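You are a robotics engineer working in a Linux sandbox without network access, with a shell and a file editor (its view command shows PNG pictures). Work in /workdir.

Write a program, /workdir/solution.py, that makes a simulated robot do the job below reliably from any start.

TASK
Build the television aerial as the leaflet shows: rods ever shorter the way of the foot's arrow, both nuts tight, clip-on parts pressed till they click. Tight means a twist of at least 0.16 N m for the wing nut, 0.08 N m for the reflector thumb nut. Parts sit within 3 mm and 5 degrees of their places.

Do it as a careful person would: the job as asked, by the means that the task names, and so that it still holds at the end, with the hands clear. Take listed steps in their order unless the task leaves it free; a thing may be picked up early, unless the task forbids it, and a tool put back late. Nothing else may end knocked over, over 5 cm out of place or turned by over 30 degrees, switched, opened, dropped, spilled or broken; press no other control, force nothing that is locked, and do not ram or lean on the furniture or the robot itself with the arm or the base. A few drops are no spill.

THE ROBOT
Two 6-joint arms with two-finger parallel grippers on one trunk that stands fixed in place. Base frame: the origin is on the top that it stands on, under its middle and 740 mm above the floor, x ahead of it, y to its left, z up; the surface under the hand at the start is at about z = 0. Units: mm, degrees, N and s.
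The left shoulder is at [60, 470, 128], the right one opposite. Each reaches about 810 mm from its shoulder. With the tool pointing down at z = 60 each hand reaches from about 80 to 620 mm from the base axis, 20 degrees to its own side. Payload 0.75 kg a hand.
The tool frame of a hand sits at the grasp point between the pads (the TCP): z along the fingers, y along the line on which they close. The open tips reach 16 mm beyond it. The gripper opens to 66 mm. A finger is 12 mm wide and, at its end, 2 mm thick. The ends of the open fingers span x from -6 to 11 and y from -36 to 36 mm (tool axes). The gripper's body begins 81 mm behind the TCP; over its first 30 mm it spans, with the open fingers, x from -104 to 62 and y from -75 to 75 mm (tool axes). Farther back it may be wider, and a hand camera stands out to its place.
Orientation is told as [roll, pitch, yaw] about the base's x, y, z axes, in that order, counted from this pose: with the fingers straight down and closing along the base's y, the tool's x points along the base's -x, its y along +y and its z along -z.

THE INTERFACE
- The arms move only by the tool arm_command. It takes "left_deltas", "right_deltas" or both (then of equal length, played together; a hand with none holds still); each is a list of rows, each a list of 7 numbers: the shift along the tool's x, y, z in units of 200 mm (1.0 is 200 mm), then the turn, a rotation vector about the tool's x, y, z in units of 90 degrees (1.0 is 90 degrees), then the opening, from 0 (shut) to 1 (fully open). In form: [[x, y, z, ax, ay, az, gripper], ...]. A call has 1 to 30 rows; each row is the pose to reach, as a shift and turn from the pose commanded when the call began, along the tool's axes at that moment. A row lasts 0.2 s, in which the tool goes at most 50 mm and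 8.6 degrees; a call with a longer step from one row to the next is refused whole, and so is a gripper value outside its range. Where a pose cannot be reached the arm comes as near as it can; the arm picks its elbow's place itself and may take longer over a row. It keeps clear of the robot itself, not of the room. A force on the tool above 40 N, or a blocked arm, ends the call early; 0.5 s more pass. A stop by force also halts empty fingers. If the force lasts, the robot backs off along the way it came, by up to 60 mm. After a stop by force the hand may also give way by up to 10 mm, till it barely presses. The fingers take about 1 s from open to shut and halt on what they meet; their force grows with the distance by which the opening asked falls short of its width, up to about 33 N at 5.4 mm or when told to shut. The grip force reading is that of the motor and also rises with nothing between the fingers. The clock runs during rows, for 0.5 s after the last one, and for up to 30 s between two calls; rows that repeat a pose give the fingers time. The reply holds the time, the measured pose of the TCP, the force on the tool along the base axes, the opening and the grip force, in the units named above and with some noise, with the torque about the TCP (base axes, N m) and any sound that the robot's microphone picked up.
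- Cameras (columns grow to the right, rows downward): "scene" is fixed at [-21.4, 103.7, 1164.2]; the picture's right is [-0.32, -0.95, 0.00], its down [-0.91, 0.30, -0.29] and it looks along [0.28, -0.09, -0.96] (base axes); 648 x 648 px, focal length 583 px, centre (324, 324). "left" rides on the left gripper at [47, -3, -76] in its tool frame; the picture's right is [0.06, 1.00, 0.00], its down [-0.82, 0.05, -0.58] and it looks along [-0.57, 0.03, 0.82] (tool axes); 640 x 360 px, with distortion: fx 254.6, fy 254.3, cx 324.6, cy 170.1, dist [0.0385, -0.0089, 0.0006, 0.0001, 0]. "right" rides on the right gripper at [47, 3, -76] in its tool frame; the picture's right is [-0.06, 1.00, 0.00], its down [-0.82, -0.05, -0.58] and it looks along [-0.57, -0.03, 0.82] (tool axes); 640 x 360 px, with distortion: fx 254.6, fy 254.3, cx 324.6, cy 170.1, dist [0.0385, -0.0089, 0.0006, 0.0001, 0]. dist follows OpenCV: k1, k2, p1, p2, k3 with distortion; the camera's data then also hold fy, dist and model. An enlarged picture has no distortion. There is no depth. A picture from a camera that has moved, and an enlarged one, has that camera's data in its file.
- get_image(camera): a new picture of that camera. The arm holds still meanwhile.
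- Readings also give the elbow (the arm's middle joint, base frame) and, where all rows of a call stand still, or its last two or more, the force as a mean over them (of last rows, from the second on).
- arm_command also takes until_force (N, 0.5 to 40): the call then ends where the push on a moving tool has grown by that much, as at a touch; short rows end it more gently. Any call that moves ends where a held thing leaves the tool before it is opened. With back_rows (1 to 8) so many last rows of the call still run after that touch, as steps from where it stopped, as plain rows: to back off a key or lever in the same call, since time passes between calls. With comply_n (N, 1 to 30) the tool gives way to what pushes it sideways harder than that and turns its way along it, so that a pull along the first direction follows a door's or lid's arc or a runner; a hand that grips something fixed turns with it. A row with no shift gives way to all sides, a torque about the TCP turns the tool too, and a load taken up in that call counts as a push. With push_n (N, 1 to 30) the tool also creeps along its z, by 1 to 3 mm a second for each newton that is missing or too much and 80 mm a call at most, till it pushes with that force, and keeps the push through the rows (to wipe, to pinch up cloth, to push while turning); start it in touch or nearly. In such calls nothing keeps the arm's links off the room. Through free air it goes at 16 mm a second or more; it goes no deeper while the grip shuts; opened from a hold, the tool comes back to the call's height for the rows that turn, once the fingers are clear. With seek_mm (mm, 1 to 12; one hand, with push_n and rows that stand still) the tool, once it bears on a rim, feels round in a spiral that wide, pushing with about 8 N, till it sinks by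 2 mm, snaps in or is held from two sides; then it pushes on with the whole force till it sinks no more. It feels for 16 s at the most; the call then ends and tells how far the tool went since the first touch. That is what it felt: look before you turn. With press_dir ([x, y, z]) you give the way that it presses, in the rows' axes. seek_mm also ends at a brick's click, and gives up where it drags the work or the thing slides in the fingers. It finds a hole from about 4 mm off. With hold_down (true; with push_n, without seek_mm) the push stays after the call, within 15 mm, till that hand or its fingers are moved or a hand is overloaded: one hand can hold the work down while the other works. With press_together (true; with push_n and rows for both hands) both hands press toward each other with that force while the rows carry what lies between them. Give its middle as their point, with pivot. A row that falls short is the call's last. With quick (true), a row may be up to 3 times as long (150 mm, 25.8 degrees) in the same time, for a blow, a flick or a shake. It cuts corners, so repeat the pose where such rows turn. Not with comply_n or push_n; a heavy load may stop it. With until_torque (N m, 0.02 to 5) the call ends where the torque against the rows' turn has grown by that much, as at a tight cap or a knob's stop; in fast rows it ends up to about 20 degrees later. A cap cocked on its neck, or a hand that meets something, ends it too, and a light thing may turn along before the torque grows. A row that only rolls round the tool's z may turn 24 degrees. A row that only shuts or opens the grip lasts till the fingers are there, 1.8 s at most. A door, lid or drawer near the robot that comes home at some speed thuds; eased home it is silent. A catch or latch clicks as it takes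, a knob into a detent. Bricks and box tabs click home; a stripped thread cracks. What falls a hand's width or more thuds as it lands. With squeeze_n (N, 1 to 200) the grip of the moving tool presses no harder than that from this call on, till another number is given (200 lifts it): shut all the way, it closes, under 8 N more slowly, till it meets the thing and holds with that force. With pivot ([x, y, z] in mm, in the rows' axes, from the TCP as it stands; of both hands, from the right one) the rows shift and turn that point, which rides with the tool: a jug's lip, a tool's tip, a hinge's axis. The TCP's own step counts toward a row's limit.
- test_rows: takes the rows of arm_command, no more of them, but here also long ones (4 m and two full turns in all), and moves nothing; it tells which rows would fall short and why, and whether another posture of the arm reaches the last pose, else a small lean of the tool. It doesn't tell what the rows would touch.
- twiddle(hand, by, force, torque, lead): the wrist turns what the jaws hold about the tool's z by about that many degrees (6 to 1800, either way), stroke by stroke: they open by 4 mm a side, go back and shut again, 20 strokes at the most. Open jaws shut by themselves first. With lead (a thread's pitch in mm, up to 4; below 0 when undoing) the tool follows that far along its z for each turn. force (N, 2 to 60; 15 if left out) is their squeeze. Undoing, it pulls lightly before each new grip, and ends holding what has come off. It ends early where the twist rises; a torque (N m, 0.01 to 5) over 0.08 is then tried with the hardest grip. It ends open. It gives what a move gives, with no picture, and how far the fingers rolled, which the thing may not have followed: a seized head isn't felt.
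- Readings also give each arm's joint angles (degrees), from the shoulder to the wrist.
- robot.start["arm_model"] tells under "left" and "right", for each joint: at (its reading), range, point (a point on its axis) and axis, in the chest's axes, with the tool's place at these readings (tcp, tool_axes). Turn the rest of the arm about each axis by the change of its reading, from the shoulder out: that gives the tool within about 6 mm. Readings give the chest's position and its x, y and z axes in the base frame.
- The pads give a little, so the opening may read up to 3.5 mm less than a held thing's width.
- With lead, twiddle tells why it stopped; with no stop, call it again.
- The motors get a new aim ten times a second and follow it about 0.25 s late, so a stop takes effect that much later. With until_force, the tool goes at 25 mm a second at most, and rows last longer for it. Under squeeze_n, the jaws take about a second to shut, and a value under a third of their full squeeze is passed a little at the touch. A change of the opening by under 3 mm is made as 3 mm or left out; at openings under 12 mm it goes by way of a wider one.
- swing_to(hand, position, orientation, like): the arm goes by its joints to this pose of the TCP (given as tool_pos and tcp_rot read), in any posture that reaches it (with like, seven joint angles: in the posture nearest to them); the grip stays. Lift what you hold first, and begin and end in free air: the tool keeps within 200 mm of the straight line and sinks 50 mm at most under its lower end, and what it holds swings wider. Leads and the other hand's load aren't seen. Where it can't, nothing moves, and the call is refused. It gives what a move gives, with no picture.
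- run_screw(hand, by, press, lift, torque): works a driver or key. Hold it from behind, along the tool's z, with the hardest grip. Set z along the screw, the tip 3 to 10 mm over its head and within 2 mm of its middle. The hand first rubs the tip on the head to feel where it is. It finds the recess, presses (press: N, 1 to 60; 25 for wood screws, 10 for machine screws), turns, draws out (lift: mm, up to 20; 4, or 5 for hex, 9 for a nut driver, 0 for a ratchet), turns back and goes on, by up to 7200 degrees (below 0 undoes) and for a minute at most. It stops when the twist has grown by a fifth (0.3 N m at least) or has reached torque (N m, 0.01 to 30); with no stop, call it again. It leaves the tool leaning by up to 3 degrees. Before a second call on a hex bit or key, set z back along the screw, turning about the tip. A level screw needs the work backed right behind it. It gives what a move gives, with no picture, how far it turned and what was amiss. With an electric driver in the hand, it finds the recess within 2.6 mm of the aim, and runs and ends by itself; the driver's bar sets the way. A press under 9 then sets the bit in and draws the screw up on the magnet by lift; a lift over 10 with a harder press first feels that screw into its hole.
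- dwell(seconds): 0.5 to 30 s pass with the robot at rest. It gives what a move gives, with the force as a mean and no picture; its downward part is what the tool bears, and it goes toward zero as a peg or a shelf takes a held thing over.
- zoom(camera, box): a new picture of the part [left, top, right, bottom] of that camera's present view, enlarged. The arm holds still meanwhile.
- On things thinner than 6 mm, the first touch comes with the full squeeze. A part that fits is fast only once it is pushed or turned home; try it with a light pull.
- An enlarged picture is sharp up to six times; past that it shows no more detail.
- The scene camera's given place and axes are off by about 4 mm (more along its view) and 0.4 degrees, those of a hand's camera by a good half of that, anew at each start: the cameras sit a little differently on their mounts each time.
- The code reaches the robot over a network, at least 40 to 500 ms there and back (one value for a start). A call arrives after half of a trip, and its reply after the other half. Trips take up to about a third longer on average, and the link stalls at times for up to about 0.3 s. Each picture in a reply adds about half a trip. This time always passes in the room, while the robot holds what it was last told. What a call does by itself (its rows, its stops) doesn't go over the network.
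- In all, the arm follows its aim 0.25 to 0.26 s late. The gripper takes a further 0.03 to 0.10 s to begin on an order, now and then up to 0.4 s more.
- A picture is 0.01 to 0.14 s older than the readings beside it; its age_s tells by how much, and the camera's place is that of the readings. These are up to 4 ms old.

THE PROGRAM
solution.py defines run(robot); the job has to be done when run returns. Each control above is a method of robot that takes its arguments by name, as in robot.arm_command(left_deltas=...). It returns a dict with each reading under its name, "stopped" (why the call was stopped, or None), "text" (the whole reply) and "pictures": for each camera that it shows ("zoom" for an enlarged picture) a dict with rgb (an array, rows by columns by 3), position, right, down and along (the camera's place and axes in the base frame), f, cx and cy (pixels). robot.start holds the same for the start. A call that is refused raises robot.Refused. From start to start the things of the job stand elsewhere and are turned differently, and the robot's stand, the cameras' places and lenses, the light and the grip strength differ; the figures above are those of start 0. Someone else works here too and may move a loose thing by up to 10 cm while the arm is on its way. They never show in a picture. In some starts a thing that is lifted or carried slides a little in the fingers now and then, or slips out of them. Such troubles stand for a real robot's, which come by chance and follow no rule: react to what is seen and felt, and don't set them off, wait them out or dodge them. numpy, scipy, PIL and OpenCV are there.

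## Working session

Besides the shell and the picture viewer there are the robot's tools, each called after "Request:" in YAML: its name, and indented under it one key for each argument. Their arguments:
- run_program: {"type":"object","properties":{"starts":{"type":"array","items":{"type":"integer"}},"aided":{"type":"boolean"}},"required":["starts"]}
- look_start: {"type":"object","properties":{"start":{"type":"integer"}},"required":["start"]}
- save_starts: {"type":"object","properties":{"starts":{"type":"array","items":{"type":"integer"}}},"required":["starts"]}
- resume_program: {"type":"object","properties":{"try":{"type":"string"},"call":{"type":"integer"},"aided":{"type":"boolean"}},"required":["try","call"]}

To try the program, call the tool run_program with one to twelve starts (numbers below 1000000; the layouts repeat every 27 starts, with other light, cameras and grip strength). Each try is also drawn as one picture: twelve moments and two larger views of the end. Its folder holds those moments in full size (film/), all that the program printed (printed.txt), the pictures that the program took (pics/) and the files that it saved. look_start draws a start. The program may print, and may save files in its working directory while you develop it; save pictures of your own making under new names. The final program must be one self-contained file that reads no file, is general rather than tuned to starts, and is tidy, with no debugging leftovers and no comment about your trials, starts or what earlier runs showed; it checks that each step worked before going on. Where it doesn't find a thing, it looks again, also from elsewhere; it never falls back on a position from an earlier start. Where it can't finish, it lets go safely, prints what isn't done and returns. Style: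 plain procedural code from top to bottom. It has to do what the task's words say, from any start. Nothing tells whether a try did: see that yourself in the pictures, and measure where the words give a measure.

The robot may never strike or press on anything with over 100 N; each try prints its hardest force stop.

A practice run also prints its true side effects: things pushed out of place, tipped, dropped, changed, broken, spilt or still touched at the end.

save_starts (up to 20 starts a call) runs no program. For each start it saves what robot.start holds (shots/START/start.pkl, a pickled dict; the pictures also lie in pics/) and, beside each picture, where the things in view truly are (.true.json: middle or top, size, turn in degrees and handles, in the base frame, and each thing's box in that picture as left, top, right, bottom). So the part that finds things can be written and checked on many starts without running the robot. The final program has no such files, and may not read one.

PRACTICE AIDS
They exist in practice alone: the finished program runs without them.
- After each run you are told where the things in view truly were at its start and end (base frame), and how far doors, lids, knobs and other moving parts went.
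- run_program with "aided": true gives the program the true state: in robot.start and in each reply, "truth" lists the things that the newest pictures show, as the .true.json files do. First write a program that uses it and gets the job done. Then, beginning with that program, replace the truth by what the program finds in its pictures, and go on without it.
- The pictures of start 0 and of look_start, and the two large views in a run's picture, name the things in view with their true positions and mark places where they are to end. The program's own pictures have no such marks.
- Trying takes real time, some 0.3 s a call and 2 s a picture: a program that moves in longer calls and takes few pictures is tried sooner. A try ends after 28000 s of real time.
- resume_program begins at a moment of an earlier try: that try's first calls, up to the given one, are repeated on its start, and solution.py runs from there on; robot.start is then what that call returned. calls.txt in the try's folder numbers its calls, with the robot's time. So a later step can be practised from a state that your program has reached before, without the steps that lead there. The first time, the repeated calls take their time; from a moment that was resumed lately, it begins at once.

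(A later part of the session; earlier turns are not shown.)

Request:
run_program:
  starts: [1]

```text
start 1: the program ran to its end; ended at 87 s after 129 calls; force stops 0; side effects: aerial board is still touched; picture: runs/006_start1/film.png
truly, at the start (base frame, mm): aerial boom middle [205.0, 20.0, 20.0], turned -90.0 degrees; boom clamp middle [113.0, -293.0, 6.0], turned -138.0 degrees; reflector grid middle [388.0, 418.0, 58.0], turned -86.0 degrees; balun board middle [400.0, 285.0, 24.0], turned -90.0 degrees; aerial mast middle [168.0, 307.0, 18.0], turned 142.0 degrees; wing nut middle [213.0, -397.0, 15.0], turned 169.0 degrees; red aerial rod middle [385.0, -330.0, 21.0], turned -90.0 degrees; orange aerial rod middle [385.0, -225.0, 21.0], turned -90.0 degrees; yellow aerial rod middle [385.0, -400.0, 21.0], turned -90.0 degrees; green aerial rod middle [385.0, -295.0, 21.0], turned -90.0 degrees; blue aerial rod middle [385.0, -365.0, 21.0], turned -90.0 degrees; white aerial rod middle [385.0, -260.0, 21.0], turned -90.0 degrees; reflector thumb nut middle [273.0, -269.0, 15.0], turned 37.0 degrees; dipole loop middle [360.0, 350.0, 26.0], turned -90.0 degrees; grey dipole lid middle [315.0, 285.0, 13.0], turned -90.0 degrees; aerial foot middle [365.0, 30.0, 28.0], turned -90.0 degrees
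truly, at the end (base frame, mm): aerial boom middle [205.0, 20.0, 20.0], turned -90.0 degrees; boom clamp middle [113.0, -293.0, 6.0], turned -138.0 degrees; reflector grid middle [388.0, 418.0, 58.0], turned -86.0 degrees; balun board middle [400.0, 285.0, 24.0], turned -90.0 degrees; aerial mast middle [168.0, 307.0, 18.0], turned 142.0 degrees; wing nut middle [213.0, -397.0, 15.0], turned 169.0 degrees; red aerial rod middle [385.0, -330.0, 21.0], turned -90.0 degrees; orange aerial rod middle [385.0, -225.0, 21.0], turned -90.0 degrees; yellow aerial rod middle [385.0, -400.0, 21.0], turned -90.0 degrees; green aerial rod middle [385.0, -295.0, 21.0], turned -90.0 degrees; blue aerial rod middle [385.0, -365.0, 21.0], turned -90.0 degrees; white aerial rod middle [385.0, -260.0, 21.0], turned -90.0 degrees; reflector thumb nut middle [273.0, -269.0, 15.0], turned 37.0 degrees; dipole loop middle [360.0, 350.0, 26.0], turned -90.0 degrees; grey dipole lid middle [315.0, 285.0, 13.0], turned -90.0 degrees; kit board middle [340.0, 30.0, 10.0], turned -90.0 degrees
dict_keys(['stopped', 'text', 'clock', 'left_tool_pos', 'left_tcp_rot', 'left_wrist_force', 'left_ft_torque', 'left_grip_width', 'left_gripper_force', 'left_joint angles', 'left_elbow', 'right_tool_pos', 'right_tcp_rot', 'right_wrist_force', 'right_ft_torque', 'right_grip_width', 'right_gripper_force', 'right_joint angles', 'right_elbow', "right joints allow a turn about the tool's z of", 'chest position', 'chest axes', 'pictures']) []
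clock: 84.0
left_tool_pos: [330.2, 122.3, 221.4]
left_tcp_rot: [0.6, 0.8, -0.2]
left_wrist_force: [-0.6, 0.0, 0.2]
left_ft_torque: [-0.02, 0.0, 0.02]
left_grip_width: 66.1
left_gripper_force: 0.1
left_joint angles: [52.1, 17.0, 0.0, 68.4, 0.3, 95.6, 51.8]
left_elbow: [149.1, 356.1, 397.1]
right_tool_pos: [308.6, -151.7, 23.9]
right_tcp_rot: [-0.6, 0.4, 0.0]
right_wrist_force: [-0.3, -0.9, -0.2]
right_ft_torque: [0.09, -0.01, -0.03]
right_grip_width: 0.0
right_gripper_force: 25.7
right_joint angles: [52.0, 19.7, 0.0, 104.1, 0.0, 57.0, 52.0]
right_elbow: [157.0, -346.0, 390.0]
right joints allow a turn about the tool's z of: [120.0, -220.0]
chest position: [0.1, 0.1, 127.9]
chest axes: [[1.0, 0.0, 0.0], [0.0, 1.0, 0.0], [0.0, 0.0, 1.0]]
stopped in row 8 (right hand): the force on the tool changed by as much as was asked; the commanded pose now lies on the row's line, as far along as the tool got
clock: 86.5
left_tool_pos: [330.2, 122.3, 221.4]
left_tcp_rot: [0.6, 0.8, -0.2]
left_wrist_force: [-0.3, 0.8, -0.1]
left_mean force: [-0.01, -0.1, 0.05]
left_ft_torque: [-0.01, 0.01, -0.02]
left_grip_width: 66.1
left_gripper_force: 0.0
left_joint angles: [52.1, 17.0, 0.0, 68.4, 0.3, 95.6, 51.8]
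left_elbow: [149.1, 356.1, 397.1]
right_tool_pos: [308.7, -151.6, 23.9]
right_tcp_rot: [-0.2, 0.1, 0.0]
right_wrist_force: [-5.8, -7.0, 17.4]
right_mean force: [-4.91, -6.45, 18.89]
right_ft_torque: [0.02, 0.16, -0.01]
right_grip_width: 0.0
right_gripper_force: 26.0
right_joint angles: [52.0, 19.4, 0.0, 104.5, 0.0, 56.2, 52.0]
right_elbow: [155.9, -346.9, 390.8]
right joints allow a turn about the tool's z of: [120.0, -220.0]
chest position: [0.1, 0.1, 127.9]
chest axes: [[1.0, 0.0, 0.0002], [0.0, 1.0, -0.0001], [-0.0002, 0.0001, 1.0]]
```

```bash
cd /workdir && ls -la . src tools runs && cat src/00_kin.py
```

```text
.:
total 80
drwxr-xr-x  8 agent agent  4096 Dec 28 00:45 .
drwxr-xr-x 22 root  root   4096 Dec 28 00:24 ..
-rw-r--r--  1 agent agent 32334 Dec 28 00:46 cal005.pkl
-rw-r--r--  1 agent agent  1949 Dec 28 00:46 dims.json
drwxr-xr-x  2 agent agent  4096 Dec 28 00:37 pics
drwxr-xr-x 10 agent agent  4096 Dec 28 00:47 runs
drwxr-xr-x 22 agent agent  4096 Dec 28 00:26 shots
-rw-r--r--  1 agent agent  5707 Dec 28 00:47 solution.py
drwxr-xr-x  2 agent agent  4096 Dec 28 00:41 src
drwxr-xr-x  3 agent agent  4096 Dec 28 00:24 start0
drwxr-xr-x  2 agent agent  4096 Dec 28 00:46 tools

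runs:
total 40
drwxr-xr-x 10 agent agent 4096 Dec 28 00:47 .
drwxr-xr-x  8 agent agent 4096 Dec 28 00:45 ..
drwxr-xr-x  4 agent agent 4096 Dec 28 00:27 002_start1
drwxr-xr-x  4 agent agent 4096 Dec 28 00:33 003_start1
drwxr-xr-x  4 agent agent 4096 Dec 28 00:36 004_start0
drwxr-xr-x  4 agent agent 4096 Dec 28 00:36 004_start1
drwxr-xr-x  4 agent agent 4096 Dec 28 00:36 004_start2
drwxr-xr-x  4 agent agent 4096 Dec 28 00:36 004_start3
drwxr-xr-x  4 agent agent 4096 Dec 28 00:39 005_start1
drwxr-xr-x  4 agent agent 4096 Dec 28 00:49 006_start1

src:
total 40
drwxr-xr-x 2 agent agent  4096 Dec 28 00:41 .
drwxr-xr-x 8 agent agent  4096 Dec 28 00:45 ..
-rw-r--r-- 1 agent agent  3844 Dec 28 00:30 00_kin.py
-rw-r--r-- 1 agent agent  4712 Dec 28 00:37 10_solids.py
-rw-r--r-- 1 agent agent  7751 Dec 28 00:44 20_parts.py
-rw-r--r-- 1 agent agent 11597 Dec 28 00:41 30_vision.py

tools:
total 32
drwxr-xr-x 2 agent agent 4096 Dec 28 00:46 .
drwxr-xr-x 8 agent agent 4096 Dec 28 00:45 ..
-rw-r--r-- 1 agent agent 2427 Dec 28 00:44 ba.py
-rw-r--r-- 1 agent agent  716 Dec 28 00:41 dev.py
-rw-r--r-- 1 agent agent 2925 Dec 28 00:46 fit005.py
-rw-r--r-- 1 agent agent 1094 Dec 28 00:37 ortho.py
-rw-r--r-- 1 agent agent  732 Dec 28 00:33 sheet.py
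-rw-r--r-- 1 agent agent  872 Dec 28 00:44 start1.py
import itertools
import cv2
import numpy as np
from scipy.spatial.transform import Rotation

# ---------------------------------------------------------------- poses (4 x 4, mm)

EX, EY, EZ = np.eye(3)


def unit(v):
    v = np.asarray(v, float)
    return v / max(np.linalg.norm(v), 1e-12)


def rot(axis, degrees):
    return cv2.Rodrigues(unit(axis) * np.radians(degrees))[0]


def rotvec(R):
    return Rotation.from_matrix(R[:3, :3]).as_rotvec()


def pose(p=(0, 0, 0), R=None):
    T = np.eye(4)
    T[:3, 3] = p
    if R is not None:
        T[:3, :3] = R
    return T


def inv(T):
    return pose(-T[:3, :3].T @ T[:3, 3], T[:3, :3].T)


def apply(T, points):
    return np.asarray(points, float) @ T[:3, :3].T + T[:3, 3]


def shifted(T, v):
    return pose(v) @ T


def frame(p, y, z):
    """The pose at p with this z axis and a y axis as near to y as can be."""
    z = unit(z)
    x = unit(np.cross(y, z))
    return pose(p, np.column_stack([x, np.cross(z, x), z]))


def gap(A, B):
    """Distance (mm) and angle (degrees) between two poses."""
    cosine = (np.trace(A[:3, :3].T @ B[:3, :3]) - 1) / 2
    return np.linalg.norm(A[:3, 3] - B[:3, 3]), np.degrees(np.arccos(np.clip(cosine, -1, 1)))


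def between(A, B, t):
    turn = cv2.Rodrigues(t * rotvec(A[:3, :3].T @ B[:3, :3]))[0]
    return pose(A[:3, 3] + t * (B[:3, 3] - A[:3, 3]), A[:3, :3] @ turn)


# ---------------------------------------------------------------- arm kinematics

HANDS = ("left", "right")
OTHER = {"left": "right", "right": "left"}
SIDE = {"left": -1, "right": 1}
SHOULDER = {"left": np.array([60.0, 470.0, 127.8]), "right": np.array([60.0, -470.0, 127.8])}
UPPER_ARM, FOREARM, WRIST_TO_TCP = np.array([60.0, 0.0, 300.0]), 300.0, 199.8
JOINT_RANGE = np.array([[-175, 175], [-104, 70], [2, 178], [-175, 175], [-105, 126], [-175, 175]], float)
FINGERS_DOWN = np.diag([-1.0, 1.0, -1.0])


def links(hand, q):
    """The frames after each of the six joints, and last the tool's."""
    s = SIDE[hand]
    steps = ((SHOULDER[hand], EZ * s), ((0, 0, 0), EY), (UPPER_ARM, EY), (EZ * FOREARM, EZ * s),
             ((0, 0, 0), EY), ((0, 0, 0), EZ * s))
    T, out = np.eye(4), []
    for (offset, axis), angle in zip(steps, q):
        T = T @ pose(offset, rot(axis, angle))
        out.append(T)
    return out + [T @ pose(EZ * WRIST_TO_TCP)]


def postures(hand, T, margin=4.0):
    """The elbow-up joint angles that put the tool at T, clear of the joints' ends."""
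    s = SIDE[hand]
    w = T[:3, 3] - WRIST_TO_TCP * T[:3, 2] - SHOULDER[hand]
    upper, reach = np.linalg.norm(UPPER_ARM), np.linalg.norm(w)
    if not 120 < reach < upper + FOREARM - 4 or np.hypot(w[0], w[1]) < 60:
        return []
    crank = np.degrees(np.arctan2(UPPER_ARM[0], UPPER_ARM[2]))
    bend = np.degrees(np.arccos((reach ** 2 - upper ** 2 - FOREARM ** 2) / (2 * upper * FOREARM)))
    rise = np.degrees(np.arccos((reach ** 2 + upper ** 2 - FOREARM ** 2) / (2 * upper * reach)))
    azimuth = np.degrees(np.arctan2(w[1], w[0]))
    q2 = np.degrees(np.arctan2(np.hypot(w[0], w[1]), w[2])) - rise - crank
    q3 = bend + crank
    W = (rot(EZ, azimuth) @ rot(EY, q2 + q3)).T @ T[:3, :3]
    out = []
    for flip in (1, -1):
        q5 = flip * np.degrees(np.arccos(np.clip(W[2, 2], -1, 1)))
        q4 = np.degrees(np.arctan2(flip * W[1, 2], flip * W[0, 2]))
        q6 = np.degrees(np.arctan2(flip * W[2, 1], -flip * W[2, 0]))
        q = np.array([s * azimuth, q2, q3, s * q4, q5, s * q6])
        if np.all(q > JOINT_RANGE[:, 0] + margin) and np.all(q < JOINT_RANGE[:, 1] - margin):
            out.append(q)
    return out


def tool_pose(position, angles):
    return pose(position, Rotation.from_euler("xyz", angles, degrees=True).as_matrix() @ FINGERS_DOWN)


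def tool_angles(T):
    return Rotation.from_matrix(T[:3, :3] @ FINGERS_DOWN).as_euler("xyz", degrees=True)
```

```bash
cd /workdir && cat src/10_solids.py && cat src/20_parts.py && cat dims.json
```

```text
# ---------------------------------------------------------------- shapes: unions of convex solids

def loft(a, b, colour, smooth=False, caps=True):
    """The convex solid between two polygons with matching corners."""
    a, b = np.array(a, float), np.array(b, float)
    centre, n = np.vstack([a, b]).mean(0), len(a)
    a2, b2 = np.roll(a, -1, 0), np.roll(b, -1, 0)
    normals = np.vstack([np.cross(b2 - a, b - a2), np.cross(a, a2).sum(0), np.cross(b, b2).sum(0)])
    on = np.vstack([(a + b + a2 + b2) / 4, a.mean(0), b.mean(0)])
    normals *= np.sign(np.sum(normals * (on - centre), 1))[:, None] / np.linalg.norm(normals, axis=1)[:, None]
    edges = [(a[i], b[i], normals[i], normals[(i - 1) % n], smooth) for i in range(n)]
    if caps:
        edges += [(a[i], a2[i], normals[i], normals[n], False) for i in range(n)]
        edges += [(b[i], b2[i], normals[i], normals[n + 1], False) for i in range(n)]
    return {"planes": np.column_stack([normals, np.sum(normals * on, 1)]), "edges": edges,
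            "corners": np.vstack([a, b]), "colour": colour}


def prism(outline, axis, low, high, colour):
    """An outline in the other two axes, drawn out along axis 0, 1 or 2."""
    return loft(np.insert(np.array(outline, float), axis, low, 1),
                np.insert(np.array(outline, float), axis, high, 1), colour)


def span(size):
    return (-size / 2, size / 2) if np.isscalar(size) else size


def block(x, y, z, colour):
    """A box; each extent is a centred size or a (low, high) pair."""
    (x0, x1), (y0, y1) = span(x), span(y)
    return prism([(x0, y0), (x1, y0), (x1, y1), (x0, y1)], 2, *span(z), colour)


def circle(centre, axis, diameter, sides):
    u = unit(np.cross(axis, EY if abs(unit(axis)[1]) < 0.9 else EX))
    angles = np.arange(sides)[:, None] * 2 * np.pi / sides
    return np.array(centre) + diameter / 2 * (np.cos(angles) * u + np.sin(angles) * np.cross(unit(axis), u))


def tube(p, q, diameter, colour, end=None, sides=16, caps=True):
    axis = np.subtract(q, p)
    return loft(circle(p, axis, diameter, sides), circle(q, axis, end or diameter, sides), colour, sides > 6, caps)


def post(x, z0, z1, diameter, colour, end=None, sides=20):
    return tube((x, 0, z0), (x, 0, z1), diameter, colour, end, sides)


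def mark(outline, normal):
    """A closed line drawn on a face."""
    outline, normal = np.array(outline, float), np.array(normal, float)
    return {"edges": [(p, q, normal, normal, False) for p, q in zip(outline, np.roll(outline, -1, 0))]}


def hole(x, z, diameter, facing=1):
    return mark(circle((x, 0, z), EZ, diameter, 16), EZ * facing)


def mirrored(make):
    return [piece for s in (1, -1) for piece in make(s)]


def depth_outside(shape, points):
    """For each point, about how far it lies outside each solid (below zero: inside)."""
    planes = shape["planes"]
    return np.maximum.reduceat(points @ planes[:, :3].T - planes[:, 3], shape["first"], axis=1)


def make_shape(pieces, step=0.7):
    """Joins solids and marks and samples their edges; seams in a flush face are no edges."""
    solids = [s for s in pieces if "planes" in s]
    edges = [(*e, s.get("colour")) for s in pieces for e in s["edges"]]
    shape = {"solids": solids, "planes": np.vstack([s["planes"] for s in solids]),
             "first": np.cumsum([0] + [len(s["planes"]) for s in solids[:-1]]),
             "corners": np.vstack([s["corners"] for s in solids])}
    p, q, na, nb, smooth, colour = (np.array(column) for column in zip(*edges))
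    counts = np.maximum(1, np.round(np.linalg.norm(q - p, axis=1) / step).astype(int))
    index = np.repeat(np.arange(len(edges)), counts)
    share = np.concatenate([(np.arange(n) + 0.5) / n for n in counts])
    points = p[index] + share[:, None] * (q - p)[index]

    def covered(offsets):
        chunks = np.array_split(points + offsets[index], 1 + len(points) // 2000)
        return np.concatenate([depth_outside(shape, c).min(1) < 0 for c in chunks])

    past_a, past_b = covered(0.1 * na - 0.05 * nb), covered(0.1 * nb - 0.05 * na)
    real = np.where(covered(0.1 * (na + nb)), past_a != past_b, ~past_a & ~past_b)
    index, share, points = index[real], share[real], points[real]
    along = (q - p) / np.linalg.norm(q - p, axis=1)[:, None]
    shape.update(points=points, along=along[index], na=na[index], nb=nb[index], smooth=smooth[index],
                 colour=colour[index], edge=index, share=share, ends=(p, q))
    shape["probes"] = points[np.unique(np.round(points / 3.0), axis=0, return_index=True)[1]]
    shape["centre"] = (shape["corners"].min(0) + shape["corners"].max(0)) / 2
    shape["radius"] = np.linalg.norm(shape["corners"] - shape["centre"], axis=1).max()
    return shape


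# ---------------------------------------------------------------- the kit (x: the way of the arrow, z: up)

RODS = {"red": (200, -55), "orange": (188, 44), "yellow": (176, 84),
        "green": (164, 124), "blue": (152, 164), "white": (140, 202)}  # length, place on the boom
STUD_AT, DIPOLE_AT = -170, -120


def channel(x, width, leg, web, colour, gap=None):
    """An upturned U that straddles the boom; z = 0 is where it lies on the boom."""
    inner, outer = (gap or P('ch_in', 15.6)) / 2, width / 2
    return [block(x, width, (0, web), colour)] + mirrored(lambda s: [prism(
        [(s * inner, 0), (s * outer, 0), (s * outer, -leg), (s * (inner + P('ch_cw', 1.5)), -leg),
         (s * inner, P('ch_ch', 1.5) - leg)], 0, *span(x), colour)])


def walls(x, y, wall, z, colour):
    return mirrored(lambda s: [block(sorted((s * x / 2, s * (x / 2 - wall))), y, z, colour),
                               block(x - 2 * wall, sorted((s * y / 2, s * (y / 2 - wall))), z, colour)])


def rod_pieces(colour):
    half, height = RODS[colour][0] / 2, P('rod_z', 7.5)
    return channel(14, P('rod_w', 21.6), P('rod_leg', 12.0), P('rod_top', 13.0), colour) + [
        tube((0, -half, height), (0, half, height), P('rod_d', 5.0), "metal", sides=12)]


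def foot_pieces():
    top, outer, inner = P('foot_t', 10.0), P('sock_o', 30.6), P('sock_i', 22.6)
    arrow = [(P('ar0', 50.0), -4), (P('ar1', 80.0), -4), (P('ar1', 80.0), -P('ar2', 11.0)), (P('ar3', 100.0), 0),
             (P('ar1', 80.0), P('ar2', 11.0)), (P('ar1', 80.0), 4), (P('ar0', 50.0), 4)]
    across = P('sock_c', 26.6)
    return [block(240, 110, (0, top), "dark"), mark([(x, y, top) for x, y in arrow], EZ)] + mirrored(
        lambda s: [block(sorted((s * inner / 2, s * outer / 2)), across, (top, 40), "black"),
                   block(across, sorted((s * inner / 2, s * outer / 2)), (top, 40), "black")])


def mast_pieces():
    low, seat, rim = P('mast_low', 92.0), P('mast_seat', 96.0), P('mast_rim', 102.0)
    width, inner = P('mast_w', 21.6), P('mast_in', 15.6)
    return [block(20, 20, (0, low), "metal"), block(64, width, (low, seat), "black"),
            post(0, seat, P('mast_top', 121.0), P('bolt_d', 4.6), "metal", sides=10)] + mirrored(
        lambda s: [block(64, sorted((s * inner / 2, s * width / 2)), (seat, rim), "black")])


def boom_pieces():
    pegs = [P('p0', -120.0), P('p1', -55.0), P('p2', 44.0), P('p3', 84.0), P('p4', 124.0), P('p5', 164.0), P('p6', 202.0)]
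    return [block(420, 15, (-15, 0), "metal"), hole(0, 0, P('boom_hole', 6.0)), hole(0, -15, P('boom_hole', 6.0), -1),
            post(P('stud', -170.0), 0, P('stud_h', 9.5), P('stud_d', 3.6), "metal", sides=10)] + [
        post(x, 0, P('peg_h', 2.2), P('peg_d', 3.6), "metal", sides=10) for x in pegs]


def clamp_pieces():
    web = P('cl_web', 3.0)
    return channel(30, P('cl_w', 21.6), P('cl_leg', 8.0), web, "metal") + [
        hole(0, web, P('cl_hole', 6.0)), hole(0, 0, P('cl_hole', 6.0), -1)]


def wing_nut_pieces():
    wing = [(P('w0x', 6.0), P('w0z', 2.0)), (P('w1x', 17.0), P('w1z', 9.0)), (P('w2x', 18.0), P('w2z', 17.0)),
            (P('w3x', 11.0), P('w3z', 17.0)), (P('w4x', 5.0), P('w4z', 9.0))]
    hub = P('hub_h', 9.0)
    return [post(0, 0, hub, P('hub_d', 13.6), "metal"), hole(0, hub, P('w_hole', 5.4)), hole(0, 0, P('w_hole', 5.4), -1)] + mirrored(
        lambda s: [prism([(s * x, z) for x, z in wing], 1, *span(P('wing_t', 3.0)), "metal")])


def reflector_pieces():
    back, web, width = P('rf_back', -40.0), P('rf_web', 3.0), P('rf_w', 21.6)
    bars = (P('rf_z0', 15.0), P('rf_z1', 48.0), P('rf_z2', 80.0))
    x = P('rf_x', -34.0)
    return channel((back, P('rf_front', 10.0)), width, P('rf_leg', 11.0), web, "black") + [
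        block((P('rf_p0', -40.0), P('rf_p1', -28.0)), P('rf_pw', 14.0), (web, P('rf_top', 89.0)), "black"),
        hole(0, web, P('rf_hole', 4.8))] + [
        tube((x, -125, z), (x, 125, z), P('rf_d', 6.0), "metal", sides=12) for z in bars]


def thumb_nut_pieces():
    collar = P('th_c', 4.0)
    return [post(0, 0, collar, P('th_cd', 11.0), "brass"), post(0, collar, P('th_h', 14.0), P('th_d', 15.7), "brass"),
            hole(0, P('th_h', 14.0), P('th_hole', 4.4)), hole(0, 0, P('th_hole', 4.4), -1)]


def dipole_pieces():
    floor, rim, z, x, reach = P('dp_floor', 6.0), P('dp_rim', 24.0), P('dp_z', 11.0), P('dp_x', 11.0), P('dp_r', 102.0)
    bend = [(x * np.cos(a), reach + x * np.sin(a), z) for a in np.radians([0, 45, 90, 135, 180])]
    path = [(x, 22, z)] + bend + [(-x, 22, z)]
    loop = mirrored(lambda s: [tube(np.multiply(p, (1, s, 1)), np.multiply(q, (1, s, 1)), P('dp_d', 6.0), "metal", sides=10,
                                    caps=False) for p, q in zip(path, path[1:])])
    return (channel(P('dp_l', 30.0), P('dp_w', 21.6), P('dp_leg', 12.0), P('dp_web', 3.0), "black")
            + [block(38, 44, (P('dp_web', 3.0), floor), "black")] + walls(38, 44, P('dp_wall', 3.0), (floor, rim), "black") + loop)


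def balun_pieces():
    board, nut, neck = P('bl_t', 1.6), P('bl_hex', 12.0), P('bl_neck', 27.0)
    hexagon = [(P('bl_hd', 6.4) * np.cos(a), P('bl_hd', 6.4) * np.sin(a)) for a in np.radians(np.arange(6) * 60)]
    return [block(P('bl_x', 31.0), P('bl_y', 37.0), (0, board), "board"), prism(hexagon, 2, board, nut, "metal"),
            post(0, nut, neck, P('bl_d', 9.4), "brass"), post(0, neck, P('bl_top', 31.0), P('bl_d', 9.4), "brass", end=P('bl_e', 4.0))] + mirrored(
        lambda s: [block(P('bl_cx', 12.0), sorted((s * P('bl_c0', 9.5), s * P('bl_c1', 15.0))), (board, P('bl_cz', 5.6)), "dark")])


def lid_pieces():
    top, skirt = P('ld_top', 3.0), P('ld_skirt', 7.0)
    x, y = P('ld_x', 43.0), P('ld_y', 49.0)
    return [block(x, y, (0, top), "grey"), hole(0, top, P('ld_hole', 10.4)), hole(0, 0, P('ld_hole', 10.4), -1)] + walls(
        x, y, 2, (-skirt, 0), "grey")


def cap_pieces():
    d, h = P('cap_d', 16.0), P('cap_h', 15.0)
    return [post(0, 0, h, d, "red"), post(0, h, P('cap_top', 17.0), d, "red", end=P('cap_e', 12.0)), hole(0, 0, P('cap_hole', 10.0), -1)]


PIECES = {"foot": foot_pieces, "mast": mast_pieces, "boom": boom_pieces, "clamp": clamp_pieces,
          "wing nut": wing_nut_pieces, "reflector": reflector_pieces, "thumb nut": thumb_nut_pieces,
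          "dipole": dipole_pieces, "balun": balun_pieces, "lid": lid_pieces, "cap": cap_pieces}


def finger_pieces(s):
    """One finger, with y = 0 at its pad."""
    def section(z, x0, x1, y0, y1):
        return [(x0, s * y0, z), (x1, s * y0, z), (x1, s * y1, z), (x0, s * y1, z)]

    tip = section(P('f_z', 16.0), P('f_x0', -2.5), P('f_x1', 7.5), P('f_y0', 0.0), P('f_y1', 1.2))
    middle = section(-30, P('g_x0', -19.0), P('g_x1', 21.5), P('g_y0', 4.0), P('g_y1', 19.0))
    knuckle = section(-50, -29, 30, 5.5, 26)
    return [loft(tip, middle, "black")] + [dict(solid, edges=[]) for solid in (
        loft(middle, knuckle, "black"), loft(knuckle, section(-81, -25, 25, 7, 27), "black"))]


def board_pieces():
    top, w = P('rest_top', 20.0), P('rest_w', 14.0)
    rests = [((P('rk0', 240.0), P('rk1', 445.0)), P('rky', 45.0)), ((P('dr0', -338.0), P('dr1', -302.0)), P('dry', 20.0)),
             ((P('rr0', -423.0), P('rr1', -367.0)), P('dry', 20.0))]
    x, y, a, b, c, h = P('mh_x', -255.0), P('mh_y', -112.0), P('mh_a', 11.0), P('mh_b', 17.0), P('mh_c', 9.0), P('mh_h', 18.0)
    holder = mirrored(lambda s: [block(sorted((x + s * a, x + s * b)), (y - c, y + c), (8, h), "wood"),
                                 block((x - c, x + c), sorted((y + s * a, y + s * b)), (8, h), "wood")])
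    return [block(P('bd_x', 900.0), P('bd_y', 340.0), (0, 8), "mat")] + holder + [
        block(along, (at - w / 2, at + w / 2), (8, top), "wood") for along, at in rests]


PIECES["board"] = board_pieces
{"g_x1": 18.23317968282601, "g_y0": 2.654287531438574, "f_x0": -1.3878453772433534, "f_x1": 8.73691577519864, "f_y0": -0.36997141009986945, "f_y1": 0.23832275173887774, "g_x0": -14.903472344666934, "g_y1": 19.674459952760696, "rest_top": 20, "rest_w": 14, "rk0": 240, "rk1": 445, "rky": 45, "dr0": -338, "dr1": -302, "dry": 20, "rr0": -423, "rr1": -367, "mh_x": -255, "mh_y": -111.5, "mh_a": 11, "mh_b": 16.6, "mh_c": 9, "mh_h": 18, "bd_x": 899.4, "bd_y": 339.4, "foot_t": 11.7, "sock_o": 30.6, "sock_i": 22.9, "ar0": 50, "ar1": 80, "ar2": 11, "ar3": 100, "sock_c": 26.2, "p0": -120, "p1": -55, "p2": 44, "p3": 84, "p4": 124, "p5": 164, "p6": 202, "boom_hole": 5.5, "stud": -170, "stud_h": 9.3, "stud_d": 3.8, "peg_h": 2, "peg_d": 3.6, "cl_web": 3, "cl_w": 22, "cl_leg": 8, "ch_in": 15.5, "ch_cw": 1.7, "ch_ch": 1.7, "cl_hole": 5.5, "rf_back": -40, "rf_web": 3.7, "rf_w": 22, "rf_z0": 14, "rf_z1": 47, "rf_z2": 80, "rf_x": -34, "rf_front": 10, "rf_leg": 12, "rf_p0": -40, "rf_p1": -28, "rf_pw": 14.6, "rf_top": 88.5, "rf_hole": 4.4, "rf_d": 5.9, "bl_t": 1.8, "bl_hex": 11.5, "bl_neck": 26.6, "bl_hd": 6.5, "bl_x": 31.2, "bl_y": 37.1, "bl_d": 9.4, "bl_top": 31, "bl_e": 4.2, "bl_cx": 11.7, "bl_c0": 10, "bl_c1": 15.8, "bl_cz": 5.5, "mast_low": 92, "mast_seat": 96, "mast_rim": 102, "mast_w": 22, "mast_in": 15.5, "mast_top": 121, "bolt_d": 4.4, "w0x": 6, "w0z": 1.5, "w1x": 17, "w1z": 8.3, "w2x": 18, "w2z": 16, "w3x": 11, "w3z": 17, "w4x": 5, "w4z": 9, "hub_h": 9, "hub_d": 13.8, "w_hole": 5.6, "wing_t": 3, "rod_z": 8.7, "rod_w": 21.9, "rod_leg": 12, "rod_top": 12.8, "rod_d": 5.7, "th_c": 4, "th_cd":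 11, "th_h": 14, "th_d": 16.1, "th_hole": 4.5, "dp_floor": 7, "dp_rim": 24, "dp_z": 11.5, "dp_x": 11, "dp_r": 102, "dp_d": 5.8, "dp_l": 30, "dp_w": 22, "dp_leg": 12, "dp_web": 3.5, "dp_wall": 3, "ld_top": 2.4, "ld_skirt": 7.4, "ld_x": 43.1, "ld_y": 49.1, "ld_hole": 10.3, "cap_d": 16, "cap_h": 14.9, "cap_top": 17, "cap_e": 11.6, "cap_hole": 10.0}
```

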